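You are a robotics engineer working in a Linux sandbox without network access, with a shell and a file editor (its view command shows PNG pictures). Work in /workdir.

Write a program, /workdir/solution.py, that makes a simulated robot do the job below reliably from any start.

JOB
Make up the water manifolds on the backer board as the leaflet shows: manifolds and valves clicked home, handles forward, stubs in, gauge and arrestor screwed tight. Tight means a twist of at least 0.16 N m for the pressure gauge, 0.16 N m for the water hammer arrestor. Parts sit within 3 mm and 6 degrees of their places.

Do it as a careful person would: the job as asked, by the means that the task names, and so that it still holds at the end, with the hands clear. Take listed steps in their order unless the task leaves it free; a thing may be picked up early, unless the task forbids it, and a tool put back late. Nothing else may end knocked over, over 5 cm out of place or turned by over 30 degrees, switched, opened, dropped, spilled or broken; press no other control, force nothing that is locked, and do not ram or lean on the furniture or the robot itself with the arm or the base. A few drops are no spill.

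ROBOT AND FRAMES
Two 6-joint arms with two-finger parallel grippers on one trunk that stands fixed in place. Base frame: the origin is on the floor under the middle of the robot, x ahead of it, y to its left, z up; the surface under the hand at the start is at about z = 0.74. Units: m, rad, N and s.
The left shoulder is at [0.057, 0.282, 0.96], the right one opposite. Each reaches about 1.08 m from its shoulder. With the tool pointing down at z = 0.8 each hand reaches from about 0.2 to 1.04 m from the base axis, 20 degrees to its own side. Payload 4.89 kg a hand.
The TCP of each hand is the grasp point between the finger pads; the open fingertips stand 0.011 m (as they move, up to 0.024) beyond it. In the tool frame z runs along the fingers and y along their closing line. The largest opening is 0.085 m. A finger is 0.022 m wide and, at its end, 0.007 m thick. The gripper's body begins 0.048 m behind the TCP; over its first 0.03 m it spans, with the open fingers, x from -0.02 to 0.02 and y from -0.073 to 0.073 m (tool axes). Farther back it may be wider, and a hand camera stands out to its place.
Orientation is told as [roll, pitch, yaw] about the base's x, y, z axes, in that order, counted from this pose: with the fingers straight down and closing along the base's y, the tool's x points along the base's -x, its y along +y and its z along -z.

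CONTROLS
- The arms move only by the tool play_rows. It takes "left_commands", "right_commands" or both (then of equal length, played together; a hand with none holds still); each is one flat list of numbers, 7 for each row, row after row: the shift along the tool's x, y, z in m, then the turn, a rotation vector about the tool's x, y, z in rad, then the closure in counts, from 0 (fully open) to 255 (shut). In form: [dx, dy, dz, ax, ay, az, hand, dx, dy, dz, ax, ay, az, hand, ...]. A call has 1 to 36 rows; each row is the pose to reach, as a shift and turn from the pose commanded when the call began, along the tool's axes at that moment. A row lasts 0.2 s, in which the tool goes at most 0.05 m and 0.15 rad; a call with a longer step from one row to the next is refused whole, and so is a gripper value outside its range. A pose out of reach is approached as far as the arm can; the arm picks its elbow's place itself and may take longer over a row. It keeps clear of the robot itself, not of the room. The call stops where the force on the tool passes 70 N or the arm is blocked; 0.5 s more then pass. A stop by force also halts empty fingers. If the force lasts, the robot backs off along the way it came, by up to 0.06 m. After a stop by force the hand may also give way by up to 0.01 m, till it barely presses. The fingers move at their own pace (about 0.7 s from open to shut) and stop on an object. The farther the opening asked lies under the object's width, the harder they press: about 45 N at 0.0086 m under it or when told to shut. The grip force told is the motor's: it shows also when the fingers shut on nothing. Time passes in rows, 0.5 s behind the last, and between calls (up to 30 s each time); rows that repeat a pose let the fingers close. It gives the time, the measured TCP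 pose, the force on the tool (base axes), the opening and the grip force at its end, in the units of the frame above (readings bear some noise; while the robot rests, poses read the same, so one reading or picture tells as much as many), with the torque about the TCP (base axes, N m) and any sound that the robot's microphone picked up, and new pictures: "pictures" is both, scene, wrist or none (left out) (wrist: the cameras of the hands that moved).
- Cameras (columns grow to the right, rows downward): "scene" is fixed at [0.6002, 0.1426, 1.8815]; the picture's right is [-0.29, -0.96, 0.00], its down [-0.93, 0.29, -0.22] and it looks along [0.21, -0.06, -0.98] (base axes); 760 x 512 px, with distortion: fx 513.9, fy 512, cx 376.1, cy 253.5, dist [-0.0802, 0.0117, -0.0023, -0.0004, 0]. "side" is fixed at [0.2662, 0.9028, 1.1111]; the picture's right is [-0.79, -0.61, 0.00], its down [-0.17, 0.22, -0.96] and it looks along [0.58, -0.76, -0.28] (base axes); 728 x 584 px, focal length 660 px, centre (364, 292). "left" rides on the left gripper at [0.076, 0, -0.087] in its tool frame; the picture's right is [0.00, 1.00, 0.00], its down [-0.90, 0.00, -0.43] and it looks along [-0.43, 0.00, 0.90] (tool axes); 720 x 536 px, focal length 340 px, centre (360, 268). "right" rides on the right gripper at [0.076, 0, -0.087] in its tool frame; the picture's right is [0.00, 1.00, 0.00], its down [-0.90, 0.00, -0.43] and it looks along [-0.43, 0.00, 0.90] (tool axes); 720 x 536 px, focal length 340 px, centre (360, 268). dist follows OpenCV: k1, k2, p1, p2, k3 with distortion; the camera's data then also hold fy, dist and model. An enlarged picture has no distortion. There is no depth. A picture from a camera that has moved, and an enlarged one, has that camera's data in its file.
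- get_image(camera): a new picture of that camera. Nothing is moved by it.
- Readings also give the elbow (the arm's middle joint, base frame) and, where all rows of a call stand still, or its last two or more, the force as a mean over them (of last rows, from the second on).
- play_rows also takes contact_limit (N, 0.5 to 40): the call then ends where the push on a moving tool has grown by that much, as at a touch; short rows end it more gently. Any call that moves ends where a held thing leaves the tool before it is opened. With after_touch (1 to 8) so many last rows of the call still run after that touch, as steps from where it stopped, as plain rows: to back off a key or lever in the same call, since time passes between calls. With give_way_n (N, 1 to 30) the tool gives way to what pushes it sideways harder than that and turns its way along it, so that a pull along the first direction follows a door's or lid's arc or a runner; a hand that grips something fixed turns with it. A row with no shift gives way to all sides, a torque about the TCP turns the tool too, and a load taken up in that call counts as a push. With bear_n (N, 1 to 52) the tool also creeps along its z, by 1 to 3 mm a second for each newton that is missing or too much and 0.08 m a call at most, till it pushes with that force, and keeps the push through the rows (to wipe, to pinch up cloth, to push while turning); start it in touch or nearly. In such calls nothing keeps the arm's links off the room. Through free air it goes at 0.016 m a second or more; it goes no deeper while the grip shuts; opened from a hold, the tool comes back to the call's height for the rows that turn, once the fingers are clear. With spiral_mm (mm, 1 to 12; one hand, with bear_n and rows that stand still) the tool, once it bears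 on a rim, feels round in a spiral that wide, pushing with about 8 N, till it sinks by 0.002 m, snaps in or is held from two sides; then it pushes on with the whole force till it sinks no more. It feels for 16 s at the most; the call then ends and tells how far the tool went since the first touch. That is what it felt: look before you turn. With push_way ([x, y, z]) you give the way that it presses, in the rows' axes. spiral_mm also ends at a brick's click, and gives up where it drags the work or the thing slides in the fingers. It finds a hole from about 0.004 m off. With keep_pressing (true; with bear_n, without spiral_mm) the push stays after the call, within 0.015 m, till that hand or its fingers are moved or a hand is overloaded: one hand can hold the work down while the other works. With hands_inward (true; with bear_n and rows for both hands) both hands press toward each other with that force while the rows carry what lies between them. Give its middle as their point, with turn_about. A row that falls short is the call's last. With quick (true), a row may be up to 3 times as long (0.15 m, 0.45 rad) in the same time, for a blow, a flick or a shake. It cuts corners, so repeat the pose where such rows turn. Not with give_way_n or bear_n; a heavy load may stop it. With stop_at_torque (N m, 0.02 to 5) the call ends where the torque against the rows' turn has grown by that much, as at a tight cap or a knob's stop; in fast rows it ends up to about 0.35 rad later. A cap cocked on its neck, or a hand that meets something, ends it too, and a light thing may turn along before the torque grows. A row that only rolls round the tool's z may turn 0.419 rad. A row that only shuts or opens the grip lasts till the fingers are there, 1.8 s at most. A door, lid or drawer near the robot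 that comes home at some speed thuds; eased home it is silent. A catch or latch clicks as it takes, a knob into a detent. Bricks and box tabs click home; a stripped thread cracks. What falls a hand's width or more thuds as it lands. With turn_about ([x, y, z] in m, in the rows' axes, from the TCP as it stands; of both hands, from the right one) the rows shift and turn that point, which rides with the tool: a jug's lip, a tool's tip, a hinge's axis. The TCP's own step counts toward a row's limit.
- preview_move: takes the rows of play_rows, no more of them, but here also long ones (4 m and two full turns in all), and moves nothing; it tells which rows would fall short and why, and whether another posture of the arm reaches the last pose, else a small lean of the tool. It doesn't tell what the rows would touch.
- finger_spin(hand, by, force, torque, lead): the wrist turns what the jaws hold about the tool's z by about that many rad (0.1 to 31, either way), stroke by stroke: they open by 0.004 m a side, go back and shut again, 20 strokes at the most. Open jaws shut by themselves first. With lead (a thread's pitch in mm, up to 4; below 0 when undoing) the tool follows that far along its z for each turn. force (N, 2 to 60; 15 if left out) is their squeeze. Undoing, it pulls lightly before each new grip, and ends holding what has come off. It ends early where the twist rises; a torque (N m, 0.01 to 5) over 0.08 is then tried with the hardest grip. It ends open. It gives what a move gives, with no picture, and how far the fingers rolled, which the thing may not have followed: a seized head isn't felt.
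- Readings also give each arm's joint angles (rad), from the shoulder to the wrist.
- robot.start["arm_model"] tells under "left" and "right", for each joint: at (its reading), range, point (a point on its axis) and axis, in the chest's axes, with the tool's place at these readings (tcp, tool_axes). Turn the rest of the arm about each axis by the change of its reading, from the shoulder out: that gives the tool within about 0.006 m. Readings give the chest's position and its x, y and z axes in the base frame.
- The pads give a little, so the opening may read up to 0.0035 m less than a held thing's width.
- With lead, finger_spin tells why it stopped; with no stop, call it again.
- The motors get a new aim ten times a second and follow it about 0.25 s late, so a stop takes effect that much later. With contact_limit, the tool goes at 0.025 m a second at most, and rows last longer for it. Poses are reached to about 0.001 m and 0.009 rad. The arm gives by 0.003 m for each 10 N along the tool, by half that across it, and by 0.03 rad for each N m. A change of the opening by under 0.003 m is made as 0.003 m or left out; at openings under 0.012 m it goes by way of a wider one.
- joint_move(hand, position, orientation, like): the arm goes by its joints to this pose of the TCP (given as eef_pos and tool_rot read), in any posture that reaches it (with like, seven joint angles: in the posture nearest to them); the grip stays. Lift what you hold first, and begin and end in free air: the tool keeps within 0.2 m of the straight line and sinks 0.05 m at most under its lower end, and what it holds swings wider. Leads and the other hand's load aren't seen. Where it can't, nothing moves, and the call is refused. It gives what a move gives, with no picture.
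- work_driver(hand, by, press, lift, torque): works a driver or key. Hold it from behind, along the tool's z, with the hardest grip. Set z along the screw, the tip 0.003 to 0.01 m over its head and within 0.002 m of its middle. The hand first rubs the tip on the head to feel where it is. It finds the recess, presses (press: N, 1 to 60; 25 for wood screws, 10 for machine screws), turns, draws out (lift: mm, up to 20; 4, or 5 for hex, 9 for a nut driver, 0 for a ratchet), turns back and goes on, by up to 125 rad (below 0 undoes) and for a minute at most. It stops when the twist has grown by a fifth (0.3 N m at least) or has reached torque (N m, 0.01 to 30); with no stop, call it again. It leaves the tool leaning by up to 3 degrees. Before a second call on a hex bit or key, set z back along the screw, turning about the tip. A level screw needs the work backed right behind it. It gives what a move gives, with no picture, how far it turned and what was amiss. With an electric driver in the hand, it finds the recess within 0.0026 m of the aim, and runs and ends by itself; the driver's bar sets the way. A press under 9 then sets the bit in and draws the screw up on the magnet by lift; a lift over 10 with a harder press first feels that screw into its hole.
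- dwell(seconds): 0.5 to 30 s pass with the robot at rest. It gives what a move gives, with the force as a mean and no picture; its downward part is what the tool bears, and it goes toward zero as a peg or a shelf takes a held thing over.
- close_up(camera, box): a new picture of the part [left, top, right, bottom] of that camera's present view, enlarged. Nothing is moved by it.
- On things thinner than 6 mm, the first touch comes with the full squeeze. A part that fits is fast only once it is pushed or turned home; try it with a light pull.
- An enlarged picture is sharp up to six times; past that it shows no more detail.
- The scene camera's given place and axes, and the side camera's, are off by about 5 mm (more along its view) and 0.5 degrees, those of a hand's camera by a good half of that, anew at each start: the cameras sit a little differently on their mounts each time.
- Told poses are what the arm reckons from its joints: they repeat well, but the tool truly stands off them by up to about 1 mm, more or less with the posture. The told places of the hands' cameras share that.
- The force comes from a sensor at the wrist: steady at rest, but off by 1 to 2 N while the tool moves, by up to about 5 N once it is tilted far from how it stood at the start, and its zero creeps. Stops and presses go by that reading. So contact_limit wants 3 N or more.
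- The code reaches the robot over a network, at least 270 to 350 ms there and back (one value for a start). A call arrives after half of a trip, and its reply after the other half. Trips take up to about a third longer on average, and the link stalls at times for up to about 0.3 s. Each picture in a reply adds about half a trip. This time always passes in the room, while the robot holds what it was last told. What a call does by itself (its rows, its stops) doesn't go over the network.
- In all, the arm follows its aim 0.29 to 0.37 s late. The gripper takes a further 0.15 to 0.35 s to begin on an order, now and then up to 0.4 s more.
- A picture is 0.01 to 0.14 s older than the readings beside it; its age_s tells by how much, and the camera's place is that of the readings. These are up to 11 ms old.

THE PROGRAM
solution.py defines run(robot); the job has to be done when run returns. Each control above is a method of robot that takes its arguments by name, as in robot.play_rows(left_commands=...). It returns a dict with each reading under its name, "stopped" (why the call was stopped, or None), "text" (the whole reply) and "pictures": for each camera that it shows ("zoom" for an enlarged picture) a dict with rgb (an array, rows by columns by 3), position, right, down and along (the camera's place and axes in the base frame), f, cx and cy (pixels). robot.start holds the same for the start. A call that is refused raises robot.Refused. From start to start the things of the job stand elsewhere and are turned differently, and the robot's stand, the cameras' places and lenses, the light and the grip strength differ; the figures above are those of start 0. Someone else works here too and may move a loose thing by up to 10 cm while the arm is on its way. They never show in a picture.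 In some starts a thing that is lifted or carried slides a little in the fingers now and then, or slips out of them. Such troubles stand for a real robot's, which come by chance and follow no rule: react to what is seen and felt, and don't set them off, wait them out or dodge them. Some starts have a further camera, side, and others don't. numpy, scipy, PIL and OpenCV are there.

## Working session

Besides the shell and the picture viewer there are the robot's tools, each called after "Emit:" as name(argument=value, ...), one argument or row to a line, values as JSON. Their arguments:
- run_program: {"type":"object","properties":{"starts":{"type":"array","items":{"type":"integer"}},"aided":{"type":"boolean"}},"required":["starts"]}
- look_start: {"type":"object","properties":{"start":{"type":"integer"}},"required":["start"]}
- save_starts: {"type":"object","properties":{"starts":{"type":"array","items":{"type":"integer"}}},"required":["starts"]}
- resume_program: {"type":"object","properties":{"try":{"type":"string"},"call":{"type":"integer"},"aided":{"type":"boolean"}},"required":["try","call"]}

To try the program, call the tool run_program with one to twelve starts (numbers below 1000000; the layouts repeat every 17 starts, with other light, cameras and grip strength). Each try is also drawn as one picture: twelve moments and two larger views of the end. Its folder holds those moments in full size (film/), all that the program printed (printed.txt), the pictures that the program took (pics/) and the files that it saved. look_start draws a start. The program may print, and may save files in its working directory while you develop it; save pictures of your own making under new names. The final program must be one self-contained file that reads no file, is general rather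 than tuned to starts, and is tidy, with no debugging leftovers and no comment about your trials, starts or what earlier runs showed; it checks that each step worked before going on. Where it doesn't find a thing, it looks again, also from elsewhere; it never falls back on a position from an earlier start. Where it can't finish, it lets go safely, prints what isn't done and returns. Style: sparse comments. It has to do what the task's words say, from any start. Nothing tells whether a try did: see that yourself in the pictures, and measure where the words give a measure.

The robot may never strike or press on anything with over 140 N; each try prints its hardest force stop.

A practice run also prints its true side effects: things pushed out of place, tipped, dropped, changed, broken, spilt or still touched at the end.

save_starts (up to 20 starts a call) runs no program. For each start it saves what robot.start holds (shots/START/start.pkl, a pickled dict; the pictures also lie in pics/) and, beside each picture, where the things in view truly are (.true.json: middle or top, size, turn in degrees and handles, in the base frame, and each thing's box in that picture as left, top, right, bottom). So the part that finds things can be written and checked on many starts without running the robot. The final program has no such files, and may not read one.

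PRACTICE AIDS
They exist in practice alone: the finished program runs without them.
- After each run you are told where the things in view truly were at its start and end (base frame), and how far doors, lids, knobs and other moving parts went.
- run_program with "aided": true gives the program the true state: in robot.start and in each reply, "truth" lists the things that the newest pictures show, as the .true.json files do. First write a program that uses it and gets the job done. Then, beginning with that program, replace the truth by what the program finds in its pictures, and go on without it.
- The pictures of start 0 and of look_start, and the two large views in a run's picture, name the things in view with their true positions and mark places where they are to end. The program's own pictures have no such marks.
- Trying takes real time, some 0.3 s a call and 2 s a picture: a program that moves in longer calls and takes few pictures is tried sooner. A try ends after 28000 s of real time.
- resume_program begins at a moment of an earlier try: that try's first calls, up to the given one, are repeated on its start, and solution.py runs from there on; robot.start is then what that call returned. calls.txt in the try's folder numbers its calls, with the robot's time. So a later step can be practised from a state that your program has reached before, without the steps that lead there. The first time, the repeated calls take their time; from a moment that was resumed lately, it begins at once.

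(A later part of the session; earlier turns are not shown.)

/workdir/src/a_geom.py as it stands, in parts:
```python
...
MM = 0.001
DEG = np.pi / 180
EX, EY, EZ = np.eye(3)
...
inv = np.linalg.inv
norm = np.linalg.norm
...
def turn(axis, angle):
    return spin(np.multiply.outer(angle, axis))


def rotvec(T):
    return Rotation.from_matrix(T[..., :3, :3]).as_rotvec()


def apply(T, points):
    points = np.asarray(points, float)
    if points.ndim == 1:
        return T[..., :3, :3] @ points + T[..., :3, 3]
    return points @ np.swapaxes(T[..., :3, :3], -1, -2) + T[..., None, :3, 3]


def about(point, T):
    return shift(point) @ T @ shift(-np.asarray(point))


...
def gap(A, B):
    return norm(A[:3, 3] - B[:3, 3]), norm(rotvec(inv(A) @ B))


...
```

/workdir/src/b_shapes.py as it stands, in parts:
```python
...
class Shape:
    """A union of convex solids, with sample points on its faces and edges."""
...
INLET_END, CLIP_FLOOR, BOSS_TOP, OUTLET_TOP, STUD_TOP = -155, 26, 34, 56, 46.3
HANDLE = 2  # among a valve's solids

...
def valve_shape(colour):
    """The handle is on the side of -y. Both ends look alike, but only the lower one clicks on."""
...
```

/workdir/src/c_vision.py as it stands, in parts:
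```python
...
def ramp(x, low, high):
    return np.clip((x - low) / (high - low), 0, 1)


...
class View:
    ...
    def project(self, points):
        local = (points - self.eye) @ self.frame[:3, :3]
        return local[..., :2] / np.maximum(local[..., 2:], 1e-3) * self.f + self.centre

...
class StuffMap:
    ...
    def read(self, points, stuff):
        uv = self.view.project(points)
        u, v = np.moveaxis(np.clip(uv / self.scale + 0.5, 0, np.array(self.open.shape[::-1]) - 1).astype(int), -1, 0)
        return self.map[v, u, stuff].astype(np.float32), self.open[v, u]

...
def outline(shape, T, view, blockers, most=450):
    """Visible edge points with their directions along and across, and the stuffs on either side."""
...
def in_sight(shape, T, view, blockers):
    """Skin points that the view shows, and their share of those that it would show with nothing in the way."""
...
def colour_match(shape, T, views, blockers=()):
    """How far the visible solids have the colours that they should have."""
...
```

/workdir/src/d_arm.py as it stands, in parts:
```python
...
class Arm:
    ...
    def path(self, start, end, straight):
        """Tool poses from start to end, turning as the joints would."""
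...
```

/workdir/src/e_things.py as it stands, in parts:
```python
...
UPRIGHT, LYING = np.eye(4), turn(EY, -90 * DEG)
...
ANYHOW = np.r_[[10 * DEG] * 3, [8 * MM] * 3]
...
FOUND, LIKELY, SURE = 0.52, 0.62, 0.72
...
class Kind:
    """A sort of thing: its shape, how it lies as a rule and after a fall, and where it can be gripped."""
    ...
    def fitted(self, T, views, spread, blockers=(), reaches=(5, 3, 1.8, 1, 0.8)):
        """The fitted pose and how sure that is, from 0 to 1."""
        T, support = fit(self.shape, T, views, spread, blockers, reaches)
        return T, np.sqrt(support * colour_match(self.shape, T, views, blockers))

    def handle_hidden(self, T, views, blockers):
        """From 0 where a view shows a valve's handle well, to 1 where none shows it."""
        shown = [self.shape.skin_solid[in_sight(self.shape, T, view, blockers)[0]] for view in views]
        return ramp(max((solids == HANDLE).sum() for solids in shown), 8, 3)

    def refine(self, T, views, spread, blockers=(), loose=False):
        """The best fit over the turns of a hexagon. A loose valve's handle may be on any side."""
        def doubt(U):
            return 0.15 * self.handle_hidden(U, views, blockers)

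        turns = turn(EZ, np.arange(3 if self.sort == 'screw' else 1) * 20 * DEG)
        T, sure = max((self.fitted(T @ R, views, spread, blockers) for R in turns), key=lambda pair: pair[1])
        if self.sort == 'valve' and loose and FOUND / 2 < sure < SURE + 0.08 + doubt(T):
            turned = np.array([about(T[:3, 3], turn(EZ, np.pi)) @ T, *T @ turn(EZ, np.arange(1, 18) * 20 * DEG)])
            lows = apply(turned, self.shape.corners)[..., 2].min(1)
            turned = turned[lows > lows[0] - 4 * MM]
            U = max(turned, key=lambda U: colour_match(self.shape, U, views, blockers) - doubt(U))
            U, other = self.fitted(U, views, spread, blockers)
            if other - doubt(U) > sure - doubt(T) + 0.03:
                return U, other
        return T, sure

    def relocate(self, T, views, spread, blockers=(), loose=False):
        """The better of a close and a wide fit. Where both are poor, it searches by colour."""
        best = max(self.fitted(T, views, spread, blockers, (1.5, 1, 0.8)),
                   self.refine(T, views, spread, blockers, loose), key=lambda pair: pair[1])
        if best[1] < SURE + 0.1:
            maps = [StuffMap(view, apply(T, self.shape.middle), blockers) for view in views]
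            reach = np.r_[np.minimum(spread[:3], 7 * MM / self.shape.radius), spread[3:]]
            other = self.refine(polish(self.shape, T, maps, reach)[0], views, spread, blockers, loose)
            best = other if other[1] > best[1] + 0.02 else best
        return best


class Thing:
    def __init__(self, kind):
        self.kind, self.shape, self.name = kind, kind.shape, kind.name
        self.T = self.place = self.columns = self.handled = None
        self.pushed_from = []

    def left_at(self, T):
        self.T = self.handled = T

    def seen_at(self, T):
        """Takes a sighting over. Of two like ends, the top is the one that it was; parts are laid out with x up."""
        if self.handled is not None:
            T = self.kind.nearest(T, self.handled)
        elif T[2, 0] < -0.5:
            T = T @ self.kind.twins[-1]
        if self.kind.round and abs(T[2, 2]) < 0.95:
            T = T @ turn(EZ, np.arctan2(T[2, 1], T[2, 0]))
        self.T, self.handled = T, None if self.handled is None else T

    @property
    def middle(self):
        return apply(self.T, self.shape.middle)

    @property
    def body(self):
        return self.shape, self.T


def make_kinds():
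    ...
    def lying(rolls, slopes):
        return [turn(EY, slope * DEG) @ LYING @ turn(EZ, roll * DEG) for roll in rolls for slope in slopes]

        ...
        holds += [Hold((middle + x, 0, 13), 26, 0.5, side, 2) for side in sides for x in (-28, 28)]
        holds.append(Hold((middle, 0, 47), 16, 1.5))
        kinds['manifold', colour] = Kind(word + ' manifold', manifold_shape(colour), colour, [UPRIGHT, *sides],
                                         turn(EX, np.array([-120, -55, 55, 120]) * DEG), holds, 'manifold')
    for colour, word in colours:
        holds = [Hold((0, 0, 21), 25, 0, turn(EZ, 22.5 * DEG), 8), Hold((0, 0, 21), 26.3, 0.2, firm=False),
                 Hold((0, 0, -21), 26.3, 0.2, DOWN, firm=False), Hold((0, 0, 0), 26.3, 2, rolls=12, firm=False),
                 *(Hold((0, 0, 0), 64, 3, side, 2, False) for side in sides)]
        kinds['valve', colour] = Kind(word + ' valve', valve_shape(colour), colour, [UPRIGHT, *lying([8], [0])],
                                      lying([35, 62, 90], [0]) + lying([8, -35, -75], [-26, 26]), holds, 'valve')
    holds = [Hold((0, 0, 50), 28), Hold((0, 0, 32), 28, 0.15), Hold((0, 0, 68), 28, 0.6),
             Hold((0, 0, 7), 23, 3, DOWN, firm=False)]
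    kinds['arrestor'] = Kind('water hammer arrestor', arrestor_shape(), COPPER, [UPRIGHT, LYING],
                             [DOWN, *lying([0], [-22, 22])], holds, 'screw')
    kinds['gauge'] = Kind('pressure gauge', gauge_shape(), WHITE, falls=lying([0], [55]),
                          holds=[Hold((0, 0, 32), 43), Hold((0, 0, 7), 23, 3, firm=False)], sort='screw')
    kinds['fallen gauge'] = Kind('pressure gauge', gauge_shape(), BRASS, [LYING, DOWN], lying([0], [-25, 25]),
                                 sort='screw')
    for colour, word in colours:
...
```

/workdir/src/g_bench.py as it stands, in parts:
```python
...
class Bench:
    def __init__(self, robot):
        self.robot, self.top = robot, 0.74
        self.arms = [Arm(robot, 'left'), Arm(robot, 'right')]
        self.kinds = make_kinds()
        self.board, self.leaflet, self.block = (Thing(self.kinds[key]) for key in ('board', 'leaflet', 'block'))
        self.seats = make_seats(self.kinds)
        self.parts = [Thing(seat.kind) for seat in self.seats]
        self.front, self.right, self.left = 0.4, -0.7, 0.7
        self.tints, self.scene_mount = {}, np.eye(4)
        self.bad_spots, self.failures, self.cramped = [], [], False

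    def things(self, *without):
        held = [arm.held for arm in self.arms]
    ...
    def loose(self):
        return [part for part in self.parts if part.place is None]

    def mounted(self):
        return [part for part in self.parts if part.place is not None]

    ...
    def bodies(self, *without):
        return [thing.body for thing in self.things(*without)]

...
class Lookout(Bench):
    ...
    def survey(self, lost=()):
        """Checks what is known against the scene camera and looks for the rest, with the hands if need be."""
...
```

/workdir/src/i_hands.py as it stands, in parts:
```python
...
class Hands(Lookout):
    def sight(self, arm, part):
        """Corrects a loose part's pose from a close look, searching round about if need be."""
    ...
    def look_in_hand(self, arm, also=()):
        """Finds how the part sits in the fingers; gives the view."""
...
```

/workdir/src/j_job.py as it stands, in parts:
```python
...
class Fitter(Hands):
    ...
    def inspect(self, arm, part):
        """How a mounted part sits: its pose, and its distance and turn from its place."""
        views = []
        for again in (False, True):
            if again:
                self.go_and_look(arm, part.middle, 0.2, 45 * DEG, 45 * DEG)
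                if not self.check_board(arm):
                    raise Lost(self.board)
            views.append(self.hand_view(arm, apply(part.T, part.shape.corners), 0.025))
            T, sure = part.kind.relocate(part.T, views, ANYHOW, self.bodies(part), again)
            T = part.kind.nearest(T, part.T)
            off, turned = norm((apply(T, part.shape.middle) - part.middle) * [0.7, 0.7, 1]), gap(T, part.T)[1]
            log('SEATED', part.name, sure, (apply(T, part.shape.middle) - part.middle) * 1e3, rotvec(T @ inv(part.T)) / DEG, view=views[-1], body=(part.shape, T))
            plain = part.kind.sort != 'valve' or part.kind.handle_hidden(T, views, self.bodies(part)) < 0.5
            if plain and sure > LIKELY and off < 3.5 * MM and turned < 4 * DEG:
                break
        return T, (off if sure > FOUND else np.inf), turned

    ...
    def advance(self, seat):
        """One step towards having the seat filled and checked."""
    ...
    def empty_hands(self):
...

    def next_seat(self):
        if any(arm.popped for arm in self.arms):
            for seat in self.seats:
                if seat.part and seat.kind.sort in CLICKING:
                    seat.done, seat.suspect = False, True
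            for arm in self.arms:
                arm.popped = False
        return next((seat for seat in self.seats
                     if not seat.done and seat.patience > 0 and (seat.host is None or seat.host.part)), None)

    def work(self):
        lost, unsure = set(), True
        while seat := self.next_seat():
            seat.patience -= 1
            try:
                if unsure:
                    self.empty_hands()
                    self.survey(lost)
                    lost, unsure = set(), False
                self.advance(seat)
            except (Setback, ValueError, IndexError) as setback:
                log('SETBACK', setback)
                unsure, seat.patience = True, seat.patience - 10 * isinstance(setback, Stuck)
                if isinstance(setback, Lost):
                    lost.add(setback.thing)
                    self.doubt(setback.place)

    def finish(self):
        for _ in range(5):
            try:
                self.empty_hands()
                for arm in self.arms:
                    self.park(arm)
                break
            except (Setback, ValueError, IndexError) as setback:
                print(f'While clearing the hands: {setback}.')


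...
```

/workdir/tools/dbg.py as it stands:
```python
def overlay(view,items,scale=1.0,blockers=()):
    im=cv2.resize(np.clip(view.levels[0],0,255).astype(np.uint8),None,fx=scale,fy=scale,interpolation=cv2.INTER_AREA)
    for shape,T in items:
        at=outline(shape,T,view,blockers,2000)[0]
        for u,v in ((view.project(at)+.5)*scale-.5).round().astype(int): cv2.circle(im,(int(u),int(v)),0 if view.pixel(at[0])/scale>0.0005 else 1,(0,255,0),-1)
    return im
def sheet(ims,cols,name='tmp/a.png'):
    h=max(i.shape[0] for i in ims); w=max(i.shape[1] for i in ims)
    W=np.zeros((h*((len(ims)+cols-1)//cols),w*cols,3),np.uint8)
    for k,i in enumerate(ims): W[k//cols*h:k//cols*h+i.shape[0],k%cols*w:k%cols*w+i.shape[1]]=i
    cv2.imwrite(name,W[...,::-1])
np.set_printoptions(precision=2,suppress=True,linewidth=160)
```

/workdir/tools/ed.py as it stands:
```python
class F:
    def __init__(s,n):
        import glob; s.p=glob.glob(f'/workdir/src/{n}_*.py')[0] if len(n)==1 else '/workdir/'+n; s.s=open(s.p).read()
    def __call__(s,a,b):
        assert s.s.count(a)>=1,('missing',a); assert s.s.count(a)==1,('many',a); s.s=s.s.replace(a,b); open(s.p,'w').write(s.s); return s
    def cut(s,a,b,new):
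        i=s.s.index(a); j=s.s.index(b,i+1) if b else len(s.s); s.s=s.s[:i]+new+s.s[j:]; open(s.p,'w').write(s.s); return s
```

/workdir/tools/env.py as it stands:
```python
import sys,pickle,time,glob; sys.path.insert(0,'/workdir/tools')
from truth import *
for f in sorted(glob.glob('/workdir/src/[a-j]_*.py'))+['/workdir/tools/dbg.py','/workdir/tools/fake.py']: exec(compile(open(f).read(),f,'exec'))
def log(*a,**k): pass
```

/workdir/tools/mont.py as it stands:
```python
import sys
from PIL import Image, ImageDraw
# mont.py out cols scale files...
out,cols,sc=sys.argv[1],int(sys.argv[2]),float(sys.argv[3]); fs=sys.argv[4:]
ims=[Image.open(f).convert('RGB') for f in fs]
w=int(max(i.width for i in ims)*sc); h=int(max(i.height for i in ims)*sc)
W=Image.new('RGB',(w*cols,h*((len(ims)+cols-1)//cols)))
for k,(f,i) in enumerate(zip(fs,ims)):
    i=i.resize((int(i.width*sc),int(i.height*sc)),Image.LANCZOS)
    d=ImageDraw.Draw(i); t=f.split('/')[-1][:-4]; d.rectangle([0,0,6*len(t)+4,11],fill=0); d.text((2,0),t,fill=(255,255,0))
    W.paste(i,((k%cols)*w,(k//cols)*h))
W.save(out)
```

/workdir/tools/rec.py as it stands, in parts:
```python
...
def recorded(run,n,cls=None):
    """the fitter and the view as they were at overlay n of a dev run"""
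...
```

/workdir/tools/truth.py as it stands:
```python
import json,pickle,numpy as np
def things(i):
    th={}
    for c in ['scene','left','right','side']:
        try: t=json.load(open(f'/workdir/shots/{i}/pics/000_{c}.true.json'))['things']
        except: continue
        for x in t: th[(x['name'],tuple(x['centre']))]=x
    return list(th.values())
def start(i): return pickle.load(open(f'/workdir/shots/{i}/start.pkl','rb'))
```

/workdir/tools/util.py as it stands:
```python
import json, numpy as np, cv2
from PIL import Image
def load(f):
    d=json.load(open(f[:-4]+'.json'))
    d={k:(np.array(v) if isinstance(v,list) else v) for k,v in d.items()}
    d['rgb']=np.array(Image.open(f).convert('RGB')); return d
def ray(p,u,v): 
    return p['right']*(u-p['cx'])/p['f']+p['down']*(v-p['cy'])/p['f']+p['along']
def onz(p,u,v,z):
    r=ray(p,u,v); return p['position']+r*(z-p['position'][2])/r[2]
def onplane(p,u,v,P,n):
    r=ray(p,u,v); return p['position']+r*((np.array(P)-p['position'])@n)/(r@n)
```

View /workdir/tmp/m.png

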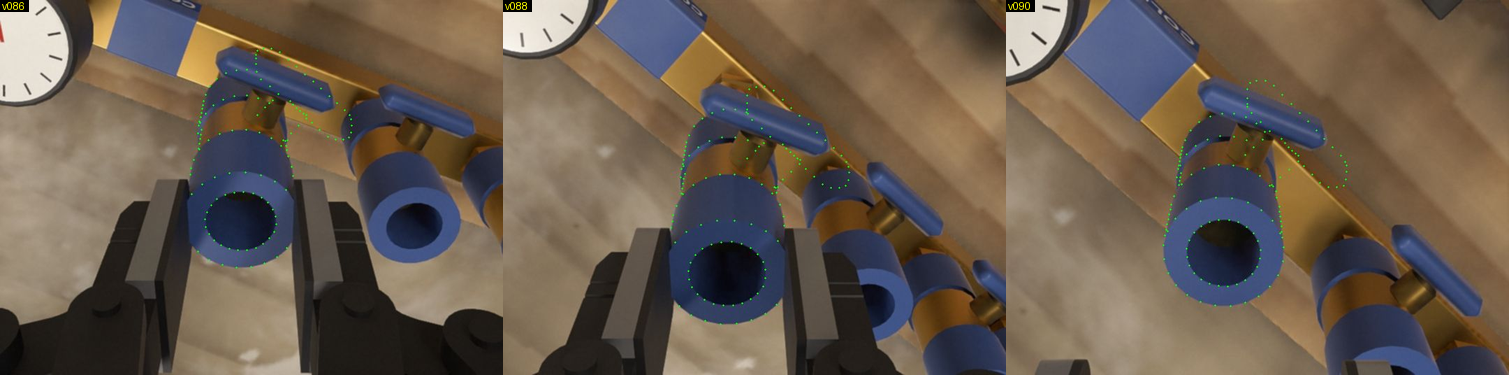

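```bash
cd /workdir && cat > tmp/e1.py <<'E'
import sys; sys.path.insert(0,'/workdir/tools')
from ed import F
e=F('e')
e.cut('    def handle_hidden(self','    def relocate(self','''    def refine(self, T, views, spread, blockers=(), loose=False):
        """The best fit over the turns of a hexagon."""
        turns = turn(EZ, np.arange(3 if self.sort == 'screw' else 1) * 20 * DEG)
        return max((self.fitted(T @ R, views, spread, blockers) for R in turns), key=lambda pair: pair[1])

''')
e('''class Thing:
''','''class ValveKind(Kind):
    """A valve's body looks the same from all sides, so only its handle tells how it is turned."""

    def __init__(self, name, shape, stuff, *ways):
        super().__init__(name, shape, stuff, *ways, sort='valve')
        solids = list(zip(shape.solids, shape.stuff))
        self.handle = Kind(name, Shape([solids[STEM], solids[HANDLE]], 2), stuff)
        self.trunk = Shape([solid for k, solid in enumerate(solids) if k not in (STEM, HANDLE)], 6)

    def handle_hidden(self, T, views, blockers):
        """From 0 where a view shows the handle well, to 1 where none shows it."""
        shown = [self.shape.skin_solid[in_sight(self.shape, T, view, blockers)[0]] for view in views]
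        return ramp(max((solids == HANDLE).sum() for solids in shown), 8, 3)

    def handle_match(self, T, views, blockers):
        return self.handle.fitted(T, views, ANYHOW / 300, [*blockers, (self.trunk, T)], (0.8,))[1]

    def refine(self, T, views, spread, blockers=(), loose=False):
        """A loose valve's handle may be on any side."""
        def doubt(U):
            return 0.15 * self.handle_hidden(U, views, blockers)

        T, sure = self.fitted(T, views, spread, blockers)
        if loose and FOUND / 2 < sure < SURE + 0.08 + doubt(T):
            turned = np.array([about(T[:3, 3], turn(EZ, np.pi)) @ T, *T @ turn(EZ, np.arange(1, 18) * 20 * DEG)])
            lows = apply(turned, self.shape.corners)[..., 2].min(1)
            turned = turned[lows > lows[0] - 4 * MM]
            U = max(turned, key=lambda U: colour_match(self.shape, U, views, blockers) - doubt(U))
            U, other = self.fitted(U, views, spread, blockers)
            if other - doubt(U) > sure - doubt(T) + 0.03:
                return U, other
        return T, sure

    def relocate(self, T, views, spread, blockers=(), loose=False):
        """Where the handle suits the views less than the body does, other turns are tried."""
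        T, sure = super().relocate(T, views, spread, blockers, loose)
        match = self.handle_match(T, views, blockers)
        if sure > FOUND and match < SURE:
            for start in T @ turn(EZ, np.array([0, 12, -12, 25, -25, 40, -40, 60, -60]) * DEG):
                U, other = self.fitted(start, views, spread, blockers)
                rival = self.handle_match(U, views, blockers)
                if rival > max(LIKELY, match + 0.05) and other > sure - 0.02:
                    T, sure, match = U, other, rival
        return T, sure


class Thing:
''')
e('''        kinds['valve', colour] = Kind(word + ' valve', valve_shape(colour), colour, [UPRIGHT, *lying([8], [0])],
                                      lying([35, 62, 90], [0]) + lying([8, -35, -75], [-26, 26]), holds, 'valve')
''','''        kinds['valve', colour] = ValveKind(word + ' valve', valve_shape(colour), colour, [UPRIGHT, *lying([8], [0])],
                                           lying([35, 62, 90], [0]) + lying([8, -35, -75], [-26, 26]), holds)
''')
F('b')("HANDLE = 2  # among a valve's solids","STEM, HANDLE = 1, 2  # among a valve's solids")
j=F('j')
j("plain = part.kind.sort != 'valve' or part.kind.handle_hidden(T, views, self.bodies(part)) < 0.5","plain = part.kind.sort != 'valve' or part.kind.handle_match(T, views, self.bodies(part)) > LIKELY")
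j('''    def next_seat(self):''','''    def next_seat(self, seats):''')
j('''        return next((seat for seat in self.seats
''','''        return next((seat for seat in seats
''')
j.cut('    def work(self):','    def finish(self):','''    def fill(self, seats):
        while seat := self.next_seat(seats):
            seat.patience -= 1
            try:
                if self.unsure:
                    self.empty_hands()
                    self.survey(self.lost)
                    self.lost, self.unsure = set(), False
                self.advance(seat)
            except (Setback, ValueError, IndexError) as setback:
                log('SETBACK', setback)
                self.unsure, seat.patience = True, seat.patience - 10 * isinstance(setback, Stuck)
                if isinstance(setback, Lost):
                    self.lost.add(setback.thing)
                    self.doubt(setback.place)

    def work(self):
        """Fills the seats in order, and looks the work over before the stubs go in and at the end."""
        for seats in ([seat for seat in self.seats if seat.kind.sort != 'stub'], self.seats):
            self.fill(seats)
            log('REVIEW')
            for seat in seats:
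                seat.done &= seat.kind.sort not in ('valve', 'stub')
            self.fill(seats)

''')
F('g')('''        self.bad_spots, self.failures, self.cramped = [], [], False
''','''        self.bad_spots, self.failures, self.cramped = [], [], False
        self.lost, self.unsure = set(), True
''')
E
python tmp/e1.py && grep -n "handle_hidden\|HANDLE" src/*.py
cat > tmp/y2.py <<'E'
# valve fits on recorded views: what the handle check changes
exec(open('/workdir/tools/env.py').read()); exec(open('/workdir/tools/rec.py').read())
np.set_printoptions(precision=1,suppress=True,linewidth=220)
import re
new=ValveKind.relocate
for run in sys.argv[1:]:
    for l in open(run+'/printed.txt'):
        m=re.match(r'\d+ (SEATED|in hand|sight) (\w+ valve) ([\d.]+) .*\[(\d+)\]',l)
        if not m: continue
        out=[]
        for f in (Kind.relocate,new):
            ValveKind.relocate=f
            b,arm,v=recorded(run,int(m[4])); b.hand_view=lambda *a:v; t=time.time()
            try:
                if m[1]=='SEATED':
                    part=min((p for p in b.mounted() if p.name==m[2]),key=lambda p:norm(v.project(p.middle)-v.size/2)); bl=b.bodies(part)
                    T,s=part.kind.relocate(part.T,[v],ANYHOW,bl)
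                elif m[1]=='sight':
                    part=min((p for p in b.loose() if p.name==m[2] and p.T is not None),key=lambda p:norm(v.project(p.middle)-v.size/2)); bl=b.bodies(part)
                    b.sight(arm,part); T=part.T
                else:
                    part=arm.held; b.look_in_hand(arm); v.blockers.pop(); T=arm.tool@arm.in_hand; bl=[]
            except Setback as e: print(run[-2:],m[1],m[4],e); break
            out.append((T,part.kind.handle_match(T,[v],bl),time.time()-t))
        else:
            (A,a,_),(B,c,t)=out; d=gap(A,B)
            print(run[-2:],m[1][:2],m[4],m[3][:4],f'{a:.2f} -> {c:.2f}  {d[0]*1e3:.1f} mm {d[1]/DEG:.1f} deg  {t:.1f}s','***'*int(d[1]>2*DEG),flush=True)
E
(OMP_NUM_THREADS=1 python tmp/y2.py runs/026_start6[3-9] runs/026_start70 > tmp/y2a.txt 2>&1 &) ; OMP_NUM_THREADS=1 timeout 560 python tmp/y2.py runs/025_* > tmp/y2b.txt 2>&1; wc -l tmp/y2?.txt; grep -h '\*\*\*\|Error' tmp/y2?.txt
```

```text
src/b_shapes.py:103:STEM, HANDLE = 1, 2  # among a valve's solids
src/e_things.py:114:        self.handle = Kind(name, Shape([solids[STEM], solids[HANDLE]], 2), stuff)
src/e_things.py:115:        self.trunk = Shape([solid for k, solid in enumerate(solids) if k not in (STEM, HANDLE)], 6)
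src/e_things.py:117:    def handle_hidden(self, T, views, blockers):
src/e_things.py:120:        return ramp(max((solids == HANDLE).sum() for solids in shown), 8, 3)
src/e_things.py:128:            return 0.15 * self.handle_hidden(U, views, blockers)
  370 tmp/y2a.txt
  377 tmp/y2b.txt
  747 total
63 si 81 0.85 0.59 -> 0.88  0.3 mm 11.8 deg  0.3s ***
65 si 83 0.87 0.44 -> 0.85  0.2 mm 11.5 deg  0.3s ***
66 si 64 0.80 0.36 -> 0.84  0.4 mm 12.5 deg  0.5s ***
66 si 92 0.87 0.47 -> 0.74  0.2 mm 11.6 deg  0.3s ***
68 in 79 0.85 0.63 -> 0.68  0.1 mm 2.9 deg  0.3s ***
68 in 81 0.85 0.62 -> 0.68  0.2 mm 3.3 deg  0.2s ***
68 si 84 0.83 0.56 -> 0.77  0.4 mm 11.8 deg  0.3s ***
69 in 86 0.76 0.52 -> 0.82  0.7 mm 20.2 deg  0.3s ***
69 in 88 0.78 0.54 -> 0.82  0.8 mm 21.8 deg  0.3s ***
69 SE 90 0.74 0.48 -> 0.86  1.0 mm 23.6 deg  0.5s ***
69 si 105 0.86 0.61 -> 0.84  0.2 mm 11.9 deg  0.3s ***
46 si 77 0.83 0.45 -> 0.80  0.1 mm 12.2 deg  0.4s ***
48 in 77 0.73 0.66 -> 0.71  0.7 mm 9.6 deg  0.4s ***
55 si 104 0.86 0.50 -> 0.77  0.2 mm 11.8 deg  0.3s ***
55 si 106 0.95 0.90 -> 0.75  0.5 mm 2.2 deg  0.4s ***
58 si 72 0.96 0.86 -> 0.80  0.4 mm 2.3 deg  0.7s ***
58 si 106 0.84 0.23 -> 0.77  0.1 mm 12.3 deg  0.4s ***
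58 si 108 0.83 0.35 -> 0.80  0.2 mm 12.3 deg  0.3s ***
58 si 110 0.95 0.89 -> 0.79  0.3 mm 2.7 deg  0.5s ***
60 si 81 0.83 0.61 -> 0.78  0.1 mm 11.8 deg  0.3s ***
```

```bash
cd /workdir && cat > tmp/y3.py <<'E'
exec(open('/workdir/tools/env.py').read()); exec(open('/workdir/tools/rec.py').read())
np.set_printoptions(precision=1,suppress=True,linewidth=220)
import re
new=ValveKind.relocate; ims=[]
for run,n in (('026_start63',81),('026_start66',64),('025_start58',106),('025_start48',77),('026_start68',79),('025_start55',106),('025_start58',72),('025_start58',110)):
    run='runs/'+run
    for l in open(run+'/printed.txt'):
        m=re.match(r'\d+ (SEATED|in hand|sight) (\w+ valve) ([\d.]+) .*\[(\d+)\]',l)
        if not m or int(m[4])!=n: continue
        print(l.rstrip()); im=None
        for f,col in ((Kind.relocate,(255,0,0)),(new,(0,255,0))):
            ValveKind.relocate=f
            b,arm,v=recorded(run,n); b.hand_view=lambda *a:v
            if m[1]=='sight':
                part=min((p for p in b.loose() if p.name==m[2] and p.T is not None),key=lambda p:norm(v.project(p.middle)-v.size/2)); E=part.T
                b.sight(arm,part); T=part.T
            else:
                part=arm.held; E=arm.tool@arm.in_hand; b.look_in_hand(arm); v.blockers.pop(); T=arm.tool@arm.in_hand
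            print('   ',rotvec(inv(E)@T)/DEG,T[2,:3])
            if im is None: im=np.clip(v.levels[0],0,255).astype(np.uint8).copy()
            for u,w in v.project(outline(part.shape,T,v,(),700)[0]).round().astype(int): cv2.circle(im,(int(u),int(w)),2,col,-1)
        f=f'tmp/y3_{len(ims)}.png'; cv2.imwrite(f,im[...,::-1]); ims.append(f)
E
OMP_NUM_THREADS=1 python tmp/y3.py; python tools/mont.py tmp/m.png 4 0.65 tmp/y3_?.png
```

```text
964 sight hot valve 0.8511 [-2.25  2.75 -0.31] 0.6009 [81]
    [-0.3  0.5  0.1] [ 0.9 -0.5 -0. ]
    [ -0.4   0.5 -11.6] [ 0.9 -0.3 -0. ]
825 sight cold valve 0.8089 [ 0.38  2.29 -0.27] 0.3425 [64]
    [0.3 0.1 0.1] [ 1.  -0.1  0. ]
    [ 0.1 -0.1 12.6] [ 0.9 -0.4 -0. ]
1180 sight hot valve 0.8482 [ 2.14  1.79 -0.14] 0.3573 [106]
    [-0.1 -0.3  0. ] [ 1.  -0.1 -0. ]
    [-0.2 -0.3 12.3] [ 0.9 -0.4 -0. ]
952 in hand cold valve 0.7368 [-0.08 -0.    0.06] [-0.01  0.01  0.1 ] [77]
    [-0.  -0.  -0.1] [-0. -0.  1.]
    [ 0.   0.1 -9.7] [-0. -0.  1.]
998 in hand cold valve 0.8599 [-0.11  0.11 -0.27] [ 0.24 -0.07 -0.11] [79]
    [ 0.2 -0.   0.1] [0. 0. 1.]
    [ 0.3 -0.  -2.8] [0. 0. 1.]
1200 sight hot valve 0.9508 [-0.05 -3.37  1.85] 14.48 [106]
    [ 0.3  0.2 14.5] [ 0.9 -0.4  0. ]
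    [ 0.2  0.  12.3] [ 0.9 -0.3  0. ]
890 sight cold valve 0.962 [ 0.45 -3.18  1.89] 14.81 [72]
    [ 0.4  0.1 14.8] [ 0.9 -0.4  0. ]
    [ 0.3 -0.1 12.5] [ 0.9 -0.4 -0. ]
1235 sight hot valve 0.9567 [-0.01 -0.82  1.89] 15.09 [110]
    [-0.2  0.2 15.1] [ 0.9 -0.4  0. ]
    [-0.3  0.  12.4] [ 0.9 -0.3 -0. ]
```

View /workdir/tmp/m.png

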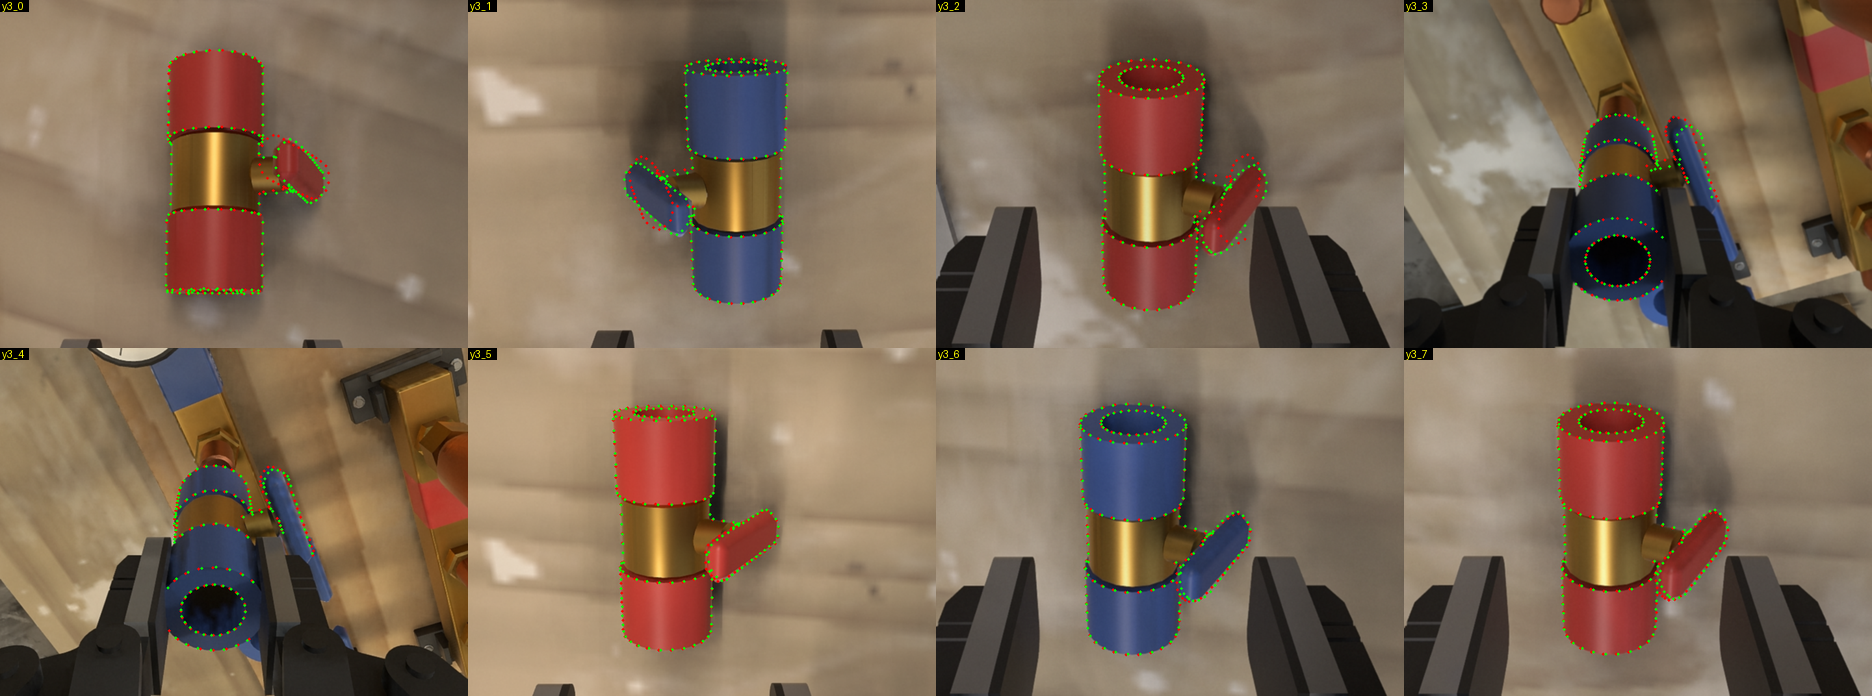

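```bash
cd /workdir && grep -A8 "\[77\]" runs/025_start48/printed.txt | cut -c1-160; grep -A10 "\[79\]" runs/026_start68/printed.txt | cut -c1-160; python - <<'E'
import cv2
a=cv2.imread('/workdir/tmp/y3_3.png')[130:450,280:600]; b=cv2.imread('/workdir/tmp/y3_4.png')[130:450,280:600]
cv2.imwrite('/workdir/tmp/m.png',cv2.resize(cv2.hconcat([a,b]),None,fx=2.5,fy=2.5,interpolation=cv2.INTER_CUBIC))
E
awk '$2=="SE"{print $7}' tmp/y2?.txt | sort -n | head -12 | tr '\n' ' '; awk '$2=="SE"' tmp/y2?.txt | wc -l;  awk '$2=="SE" && $7<0.7' tmp/y2?.txt; awk '$2=="in" && $7<0.66 && $7>0.0' tmp/y2?.txt
```

```text
952 in hand cold valve 0.7368 [-0.08 -0.    0.06] [-0.01  0.01  0.1 ] [77]
952 host cold manifold 0.944 [-0.28  0.53 -0.11] [ 0.   -0.03  0.26] [78]
954 over [-0.16  0.28 28.02] 
961 entered [-0.06  0.08  6.62] [-2.59  1.91  8.7 ] 
964 bear 24 [ 0.04 -0.32  4.12] [-4.46  2.87 20.52] 
   > play_rows ['heard: snap']
967 bear 31 [-0.26 -0.02  0.12] [-5.45  3.85 27.11] 
976 SEATED cold valve 0.7609 [-0.42  0.42  0.29] [-0.08 -0.17 -0.14] [79]
976 move cold valve left 6.122 31.1 [939.2  261.35 754.53] [793.76 381.94 772.05] 
998 in hand cold valve 0.8599 [-0.11  0.11 -0.27] [ 0.24 -0.07 -0.11] [79]
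998 host cold manifold 0.9309 [ 0.02 -0.18 -0.01] [-0.   -0.   -0.19] [80]
1001 in hand cold valve 0.851 [ 0.02 -0.   -0.04] [-0.02  0.02 -0.05] [81]
1001 host cold manifold 0.9648 [ 0.04 -0.06 -0.02] [-0.    0.   -0.12] [82]
1003 over [ 0.18  0.4  26.8 ] 
1010 entered [0.28 0.3  6.  ] [-1.17  0.03  8.92] 
   > play_rows ['heard: snap']
1012 bear 24 [ 0.38 -0.    0.4 ] [-3.24  1.01 19.78] 
1020 SEATED cold valve 0.7766 [0.3  0.19 0.68] [ 0.31 -0.03 -0.3 ] [83]
1020 move hot valve left 6.743 29.71 [714.41 399.25 757.59] [764.5  319.25 772.05] 
1035 sight hot valve 0.8371 [-0.65 -1.85 -0.01] 0.01382 [84]
0.55 0.57 0.60 0.62 0.64 0.66 0.66 0.66 0.67 0.67 0.68 0.68 113
63 SE 67 0.80 0.68 -> 0.68  0.0 mm 0.0 deg  0.5s 
64 SE 74 0.78 0.66 -> 0.66  0.0 mm 0.0 deg  0.5s 
64 SE 87 0.80 0.67 -> 0.67  0.0 mm 0.0 deg  0.5s 
64 SE 90 0.86 0.62 -> 0.62  0.0 mm 0.0 deg  0.4s 
66 SE 74 0.77 0.64 -> 0.64  0.0 mm 0.0 deg  0.5s 
66 SE 90 0.78 0.67 -> 0.67  0.0 mm 0.0 deg  0.5s 
67 SE 56 0.79 0.66 -> 0.66  0.0 mm 0.0 deg  0.9s 
68 SE 73 0.82 0.69 -> 0.69  0.0 mm 0.0 deg  0.4s 
68 SE 83 0.77 0.69 -> 0.69  0.0 mm 0.0 deg  0.5s 
46 SE 90 0.81 0.60 -> 0.60  0.0 mm 0.0 deg  0.8s 
48 SE 67 0.79 0.57 -> 0.57  0.0 mm 0.0 deg  0.5s 
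48 SE 79 0.76 0.68 -> 0.68  0.0 mm 0.0 deg  0.5s 
60 SE 57 0.81 0.66 -> 0.66  0.0 mm 0.0 deg  0.5s 
61 SE 54 0.89 0.69 -> 0.69  0.0 mm 0.0 deg  0.4s 
62 SE 74 0.86 0.55 -> 0.55  0.0 mm 0.0 deg  0.4s 
64 in 66 0.82 0.56 -> 0.56  0.0 mm 0.0 deg  0.2s 
64 in 83 0.80 0.61 -> 0.61  0.0 mm 0.0 deg  0.4s 
64 in 85 0.80 0.60 -> 0.60  0.0 mm 0.0 deg  0.3s 
67 in 42 0.87 0.63 -> 0.63  0.0 mm 0.0 deg  0.2s 
68 in 71 0.83 0.65 -> 0.65  0.0 mm 0.0 deg  0.3s 
```

View /workdir/tmp/m.png

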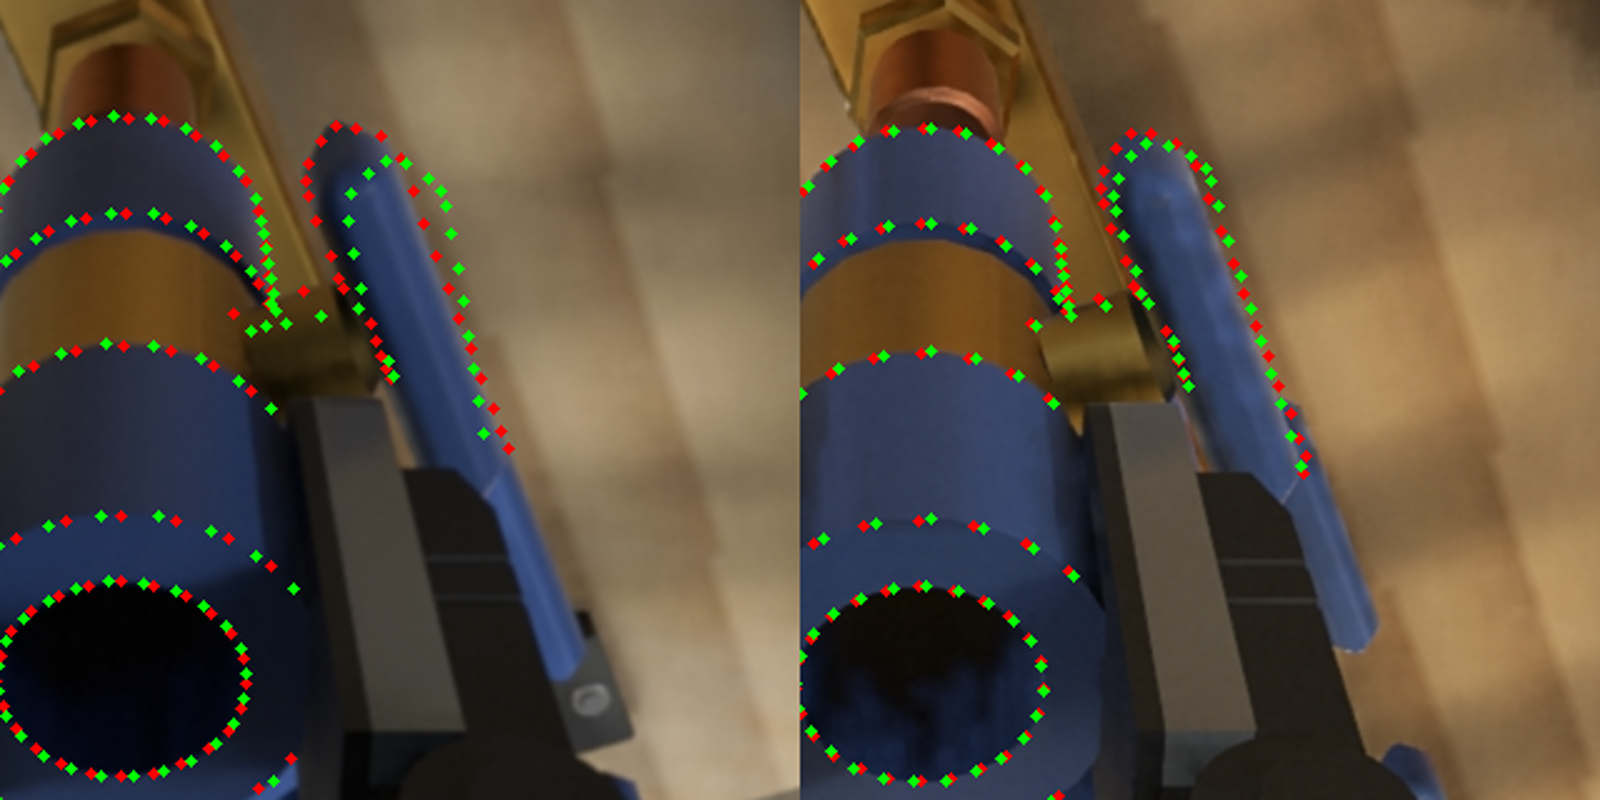

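```bash
cd /workdir && cat > tmp/e1.py <<'E'
import sys; sys.path.insert(0,'/workdir/tools')
from ed import F
e=F('e')
e.cut("            for start in T @ turn(EZ, np.array([0, 12","class Thing:",'''            starts = T @ turn(EZ, np.array([0, 12, -12, 25, -25, 40, -40, 60, -60]) * DEG)
            fits = [self.fitted(U, views, np.r_[ANYHOW[:3], spread[3:]], blockers) for U in starts]
            matches = [self.handle_match(U, views, blockers) * (other > sure - 0.02) for U, other in fits]
            if max(matches) > max(LIKELY, match + 0.12):
                return fits[np.argmax(matches)]
        return T, sure


''')
E
python tmp/e1.py; (OMP_NUM_THREADS=1 python tmp/y2.py runs/026_start6[3-9] runs/026_start70 runs/022_start3[56] runs/022_start39 runs/022_start40 > tmp/y2a.txt 2>&1 &) ; OMP_NUM_THREADS=1 timeout 560 python tmp/y2.py runs/025_* runs/022_start4[1-5] > tmp/y2b.txt 2>&1; wc -l tmp/y2?.txt; grep -h '\*\*\*\|Error' tmp/y2?.txt
```

```text
  448 tmp/y2a.txt
  464 tmp/y2b.txt
  912 total
63 si 81 0.85 0.59 -> 0.94  1.8 mm 11.0 deg  0.7s ***
64 si 91 0.81 0.56 -> 0.77  1.4 mm 5.9 deg  0.5s ***
64 si 101 0.82 0.45 -> 0.93  0.5 mm 18.6 deg  0.4s ***
65 si 43 0.87 0.58 -> 0.83  0.9 mm 2.8 deg  0.3s ***
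65 si 83 0.87 0.44 -> 0.93  1.0 mm 9.9 deg  0.3s ***
66 si 64 0.80 0.36 -> 0.88  2.0 mm 12.9 deg  0.7s ***
66 si 65 0.74 0.39 -> 0.79  2.5 mm 13.5 deg  0.4s ***
66 si 92 0.87 0.47 -> 0.93  0.5 mm 9.0 deg  0.4s ***
67 si 67 0.88 0.68 -> 0.86  1.4 mm 2.4 deg  0.5s ***
68 si 84 0.83 0.56 -> 0.94  1.8 mm 9.9 deg  0.6s ***
68 si 94 0.90 0.63 -> 0.86  0.9 mm 2.5 deg  0.4s ***
69 si 46 0.89 0.70 -> 0.90  0.7 mm 3.2 deg  0.5s ***
69 in 86 0.76 0.52 -> 0.82  0.7 mm 20.2 deg  0.3s ***
69 in 88 0.78 0.54 -> 0.82  0.8 mm 21.8 deg  0.4s ***
69 SE 90 0.74 0.48 -> 0.86  1.0 mm 23.9 deg  0.7s ***
69 si 105 0.86 0.61 -> 0.90  0.4 mm 7.8 deg  0.5s ***
70 si 79 0.87 0.70 -> 0.93  0.8 mm 5.7 deg  0.5s ***
35 si 119 0.87 0.69 -> 0.93  0.8 mm 5.1 deg  0.5s ***
46 si 77 0.83 0.45 -> 0.83  0.3 mm 14.7 deg  0.4s ***
46 si 78 0.94 0.86 -> 0.93  1.9 mm 2.0 deg  0.4s ***
46 si 92 0.86 0.65 -> 0.87  1.0 mm 5.0 deg  0.3s ***
48 si 90 0.86 0.43 -> 0.92  0.8 mm 5.7 deg  0.4s ***
55 si 104 0.86 0.50 -> 0.90  1.0 mm 10.7 deg  0.3s ***
58 si 106 0.84 0.23 -> 0.93  1.7 mm 14.7 deg  0.4s ***
58 si 108 0.83 0.35 -> 0.93  1.6 mm 14.5 deg  0.6s ***
59 si 39 0.83 0.64 -> 0.93  1.0 mm 5.4 deg  0.5s ***
59 si 79 0.91 0.91 -> 0.92  0.7 mm 2.2 deg  0.8s ***
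60 si 81 0.83 0.61 -> 0.91  1.7 mm 10.4 deg  0.4s ***
61 si 85 0.83 0.67 -> 0.93  0.6 mm 5.6 deg  0.6s ***
61 si 86 0.84 0.71 -> 0.92  0.5 mm 5.9 deg  0.5s ***
41 si 93 0.86 0.54 -> 0.92  0.4 mm 9.1 deg  0.5s ***
41 si 95 0.84 0.50 -> 0.88  0.5 mm 9.0 deg  0.6s ***
41 si 96 0.84 0.53 -> 0.89  0.3 mm 9.4 deg  0.5s ***
42 si 83 0.88 0.84 -> 0.92  0.2 mm 2.4 deg  0.6s ***
```

```bash
cd /workdir; awk '$1>=820 && $1<=990' runs/026_start64/printed.txt | grep -v "host\|over\|bear\|entered" | cut -c1-200; echo; grep -n "stub" runs/026_start63/printed.txt | cut -c1-170 | head -40
```

```text
826 in hand cold valve 0.8214 [ 0.    0.92 -0.12] [-1.23 -0.89 -1.33] [66]
831 stand 0.1517 
836 sight cold valve 0.8531 [ 0.12 -0.48  0.78] 1.613 [67]
836 move cold valve left 0.1647 0.1848 [713.12 288.52 772.83] final 
840 sight cold valve 0.8374 [-1.5  -0.4  -0.11] 0.816 [68]
848 grip 24.9 [0.35 0.11 0.25] 
859 in hand cold valve 0.7991 [-0.65  0.64  4.15] [-0.35 -1.11  0.47] [70]
862 in hand cold valve 0.8202 [ 0.07  0.19 -0.46] [-0.07 -0.08  1.8 ] [72]
882 SEATED cold valve 0.7838 [0.02 0.95 0.31] [-0.01  0.05  1.6 ] [74]
888 sight cold valve 0.8769 [4.69 2.11 0.27] 0.822 [75]
888 SETBACK no cold valve is found that the hands can take 
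894 spot cold stub 2 ([ 772.46 -340.09  797.04] 0.8728) ([ 780.5  -394.04  797.04] 0.7167) 
894 spot cold stub 1 ([ 780.5  -394.04  797.04] 0.7167) 
894 survey ['cold stub', 'cold stub'] ['cold stub'] [76]
910 spot cold stub 1 ([ 780.19 -398.78  796.82] 0.9405) 
910 sweep [ 0.78 -0.39] [] [77]
910 move cold valve left 5.9 30.22 [1037.52  263.08  755.18] [785.76 290.94 772.05] 
920 sight cold valve 0.813 [-0.1   0.15  0.24] 0.5713 [78]
928 grip 25.3 [0.77 4.24 1.81] 
937 in hand cold valve 0.666 [0.08 0.63 0.29] [ 3.25  0.05 -2.61] [79]
942 stand 0.3704 
947 sight cold valve 0.8842 [-0.46 -0.42  0.3 ] 0.7122 [80]
947 move cold valve left 0.2738 0.2737 [792.54 288.58 772.35] final 
952 sight cold valve 0.8509 [0.9  0.94 0.11] 0.2372 [81]
960 grip 24.9 [ 0.01  0.96 -0.06] 
967 in hand cold valve 0.8064 [0.14 0.34 0.13] [ 0.2   0.05 -2.12] [83]
970 in hand cold valve 0.8045 [0.17 0.1  0.09] [-0.02  0.04  1.76] [85]

7:6 spot cold stub 4 ([ 753.92 -239.03  797.03] 0.7053) ([ 763.73 -286.57  797.04] 0.6672) ([ 709.3  -237.07  797.06] 0.639) 
8:6 spot hot stub 2 ([ 712.87 -288.98  797.06] 0.7155) ([ 771.15 -333.2   797.04] 0.5268) 
9:6 survey [] ['cold stub', 'hot stub'] [1]
12:86 spot cold stub 1 ([ 700.87 -358.26  796.91] 0.9479) 
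13:86 spot hot stub 1 ([ 755.24 -354.83  796.87] 0.9191) 
213:1116 move cold stub right 0.7139 15 [ 758.5  -294.49  797.  ] final 
214:1132 sight cold stub 0.9933 [-3.55 -5.63 -0.59] 3.426 [101]
217:1149 in hand cold stub 0.9465 [ 1.48 -0.17 -0.78] [ 0.04  3.03 -0.01] [103]
219:1152 in hand cold stub 0.938 [-0.1   0.02  0.  ] [ 0.04 -0.24 -0.01] [105]
225:1175 SEATED cold stub 0.9926 [ 1.33  0.92 -1.26] [ 0.44 -0.67  0.  ] [107]
226:1175 move cold stub right 0.6686 14.92 [ 703.5  -239.49  797.06] final 
227:1183 sight cold stub 0.659 [  6.67 -11.86 -11.46] 6.338 [108]
231:1201 in hand cold stub 0.9642 [-0.6  -0.12  0.03] [ 0.22  0.04 -0.06] [111]
233:1204 in hand cold stub 0.9469 [-0.26  0.02  0.09] [-0.02 -0.32  0.  ] [113]
237:1224 SEATED cold stub 0.9977 [ 0.66  0.23 -1.01] [ 0.64 -0.89 -0.  ] [115]
238:1224 move cold stub right 0.2085 0 [ 758.5  -239.49  797.  ] final 
239:1231 sight cold stub 0.9656 [-11.65  -5.84  -0.28] 1.661 [116]
242:1248 in hand cold stub 0.9994 [-1.65 -0.03 -0.15] [ 0.19 -1.65  0.01] [118]
244:1251 in hand cold stub 0.9753 [ 0.24 -0.   -0.07] [-0.01  0.23 -0.  ] [120]
248:1270 SEATED cold stub 0.9798 [ 0.96 -0.31 -0.51] [ 0.16 -1.19  0.  ] [122]
249:1270 move cold stub right 0.006727 0 [ 703.5  -349.49  797.  ] final 
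250:1276 sight cold stub 0.5393 [ 7.93 -9.99 -2.46] 2.277 [123]
254:1294 in hand cold stub 0.9442 [-1.41  0.31  0.4 ] [ 0.2  -1.43  0.  ] [126]
256:1297 in hand cold stub 0.994 [ 0.69 -0.04  0.03] [0.01 1.05 0.  ] [128]
260:1316 SEATED cold stub 0.9969 [ 1.39 -0.07 -0.96] [ 0.1  -0.93 -0.  ] [130]
261:1316 move hot stub right 0.05548 0 [ 758.5  -349.49  797.  ] final 
262:1325 sight hot stub 0.9946 [-3.05 -5.56 -0.07] 0.07901 [131]
265:1342 in hand hot stub 0.9969 [-0.13 -0.5  -0.03] [-0.22  0.2   0.  ] [133]
267:1346 in hand hot stub 0.9747 [ 0.01 -0.    0.01] [ 0.04  0.03 -0.  ] [135]
271:1365 SEATED hot stub 0.9941 [-0.6   0.32 -0.65] [ 0.36 -0.52  0.  ] [137]
272:1365 move hot stub right 0.01057 0.1511 [ 707.14 -291.41  797.06] final 
273:1371 sight hot stub 0.9428 [ -9.5  -12.08  -2.24] 1.764 [138]
276:1388 in hand hot stub 0.9579 [-0.42 -0.29 -1.97] [ 0.3  -1.72  0.01] [140]
278:1391 in hand hot stub 0.9634 [ 0.15  0.03 -0.01] [-0.01  0.21  0.  ] [142]
282:1410 SEATED hot stub 0.9823 [ 0.37  0.59 -0.81] [ 0.43 -0.5  -0.  ] [144]
```

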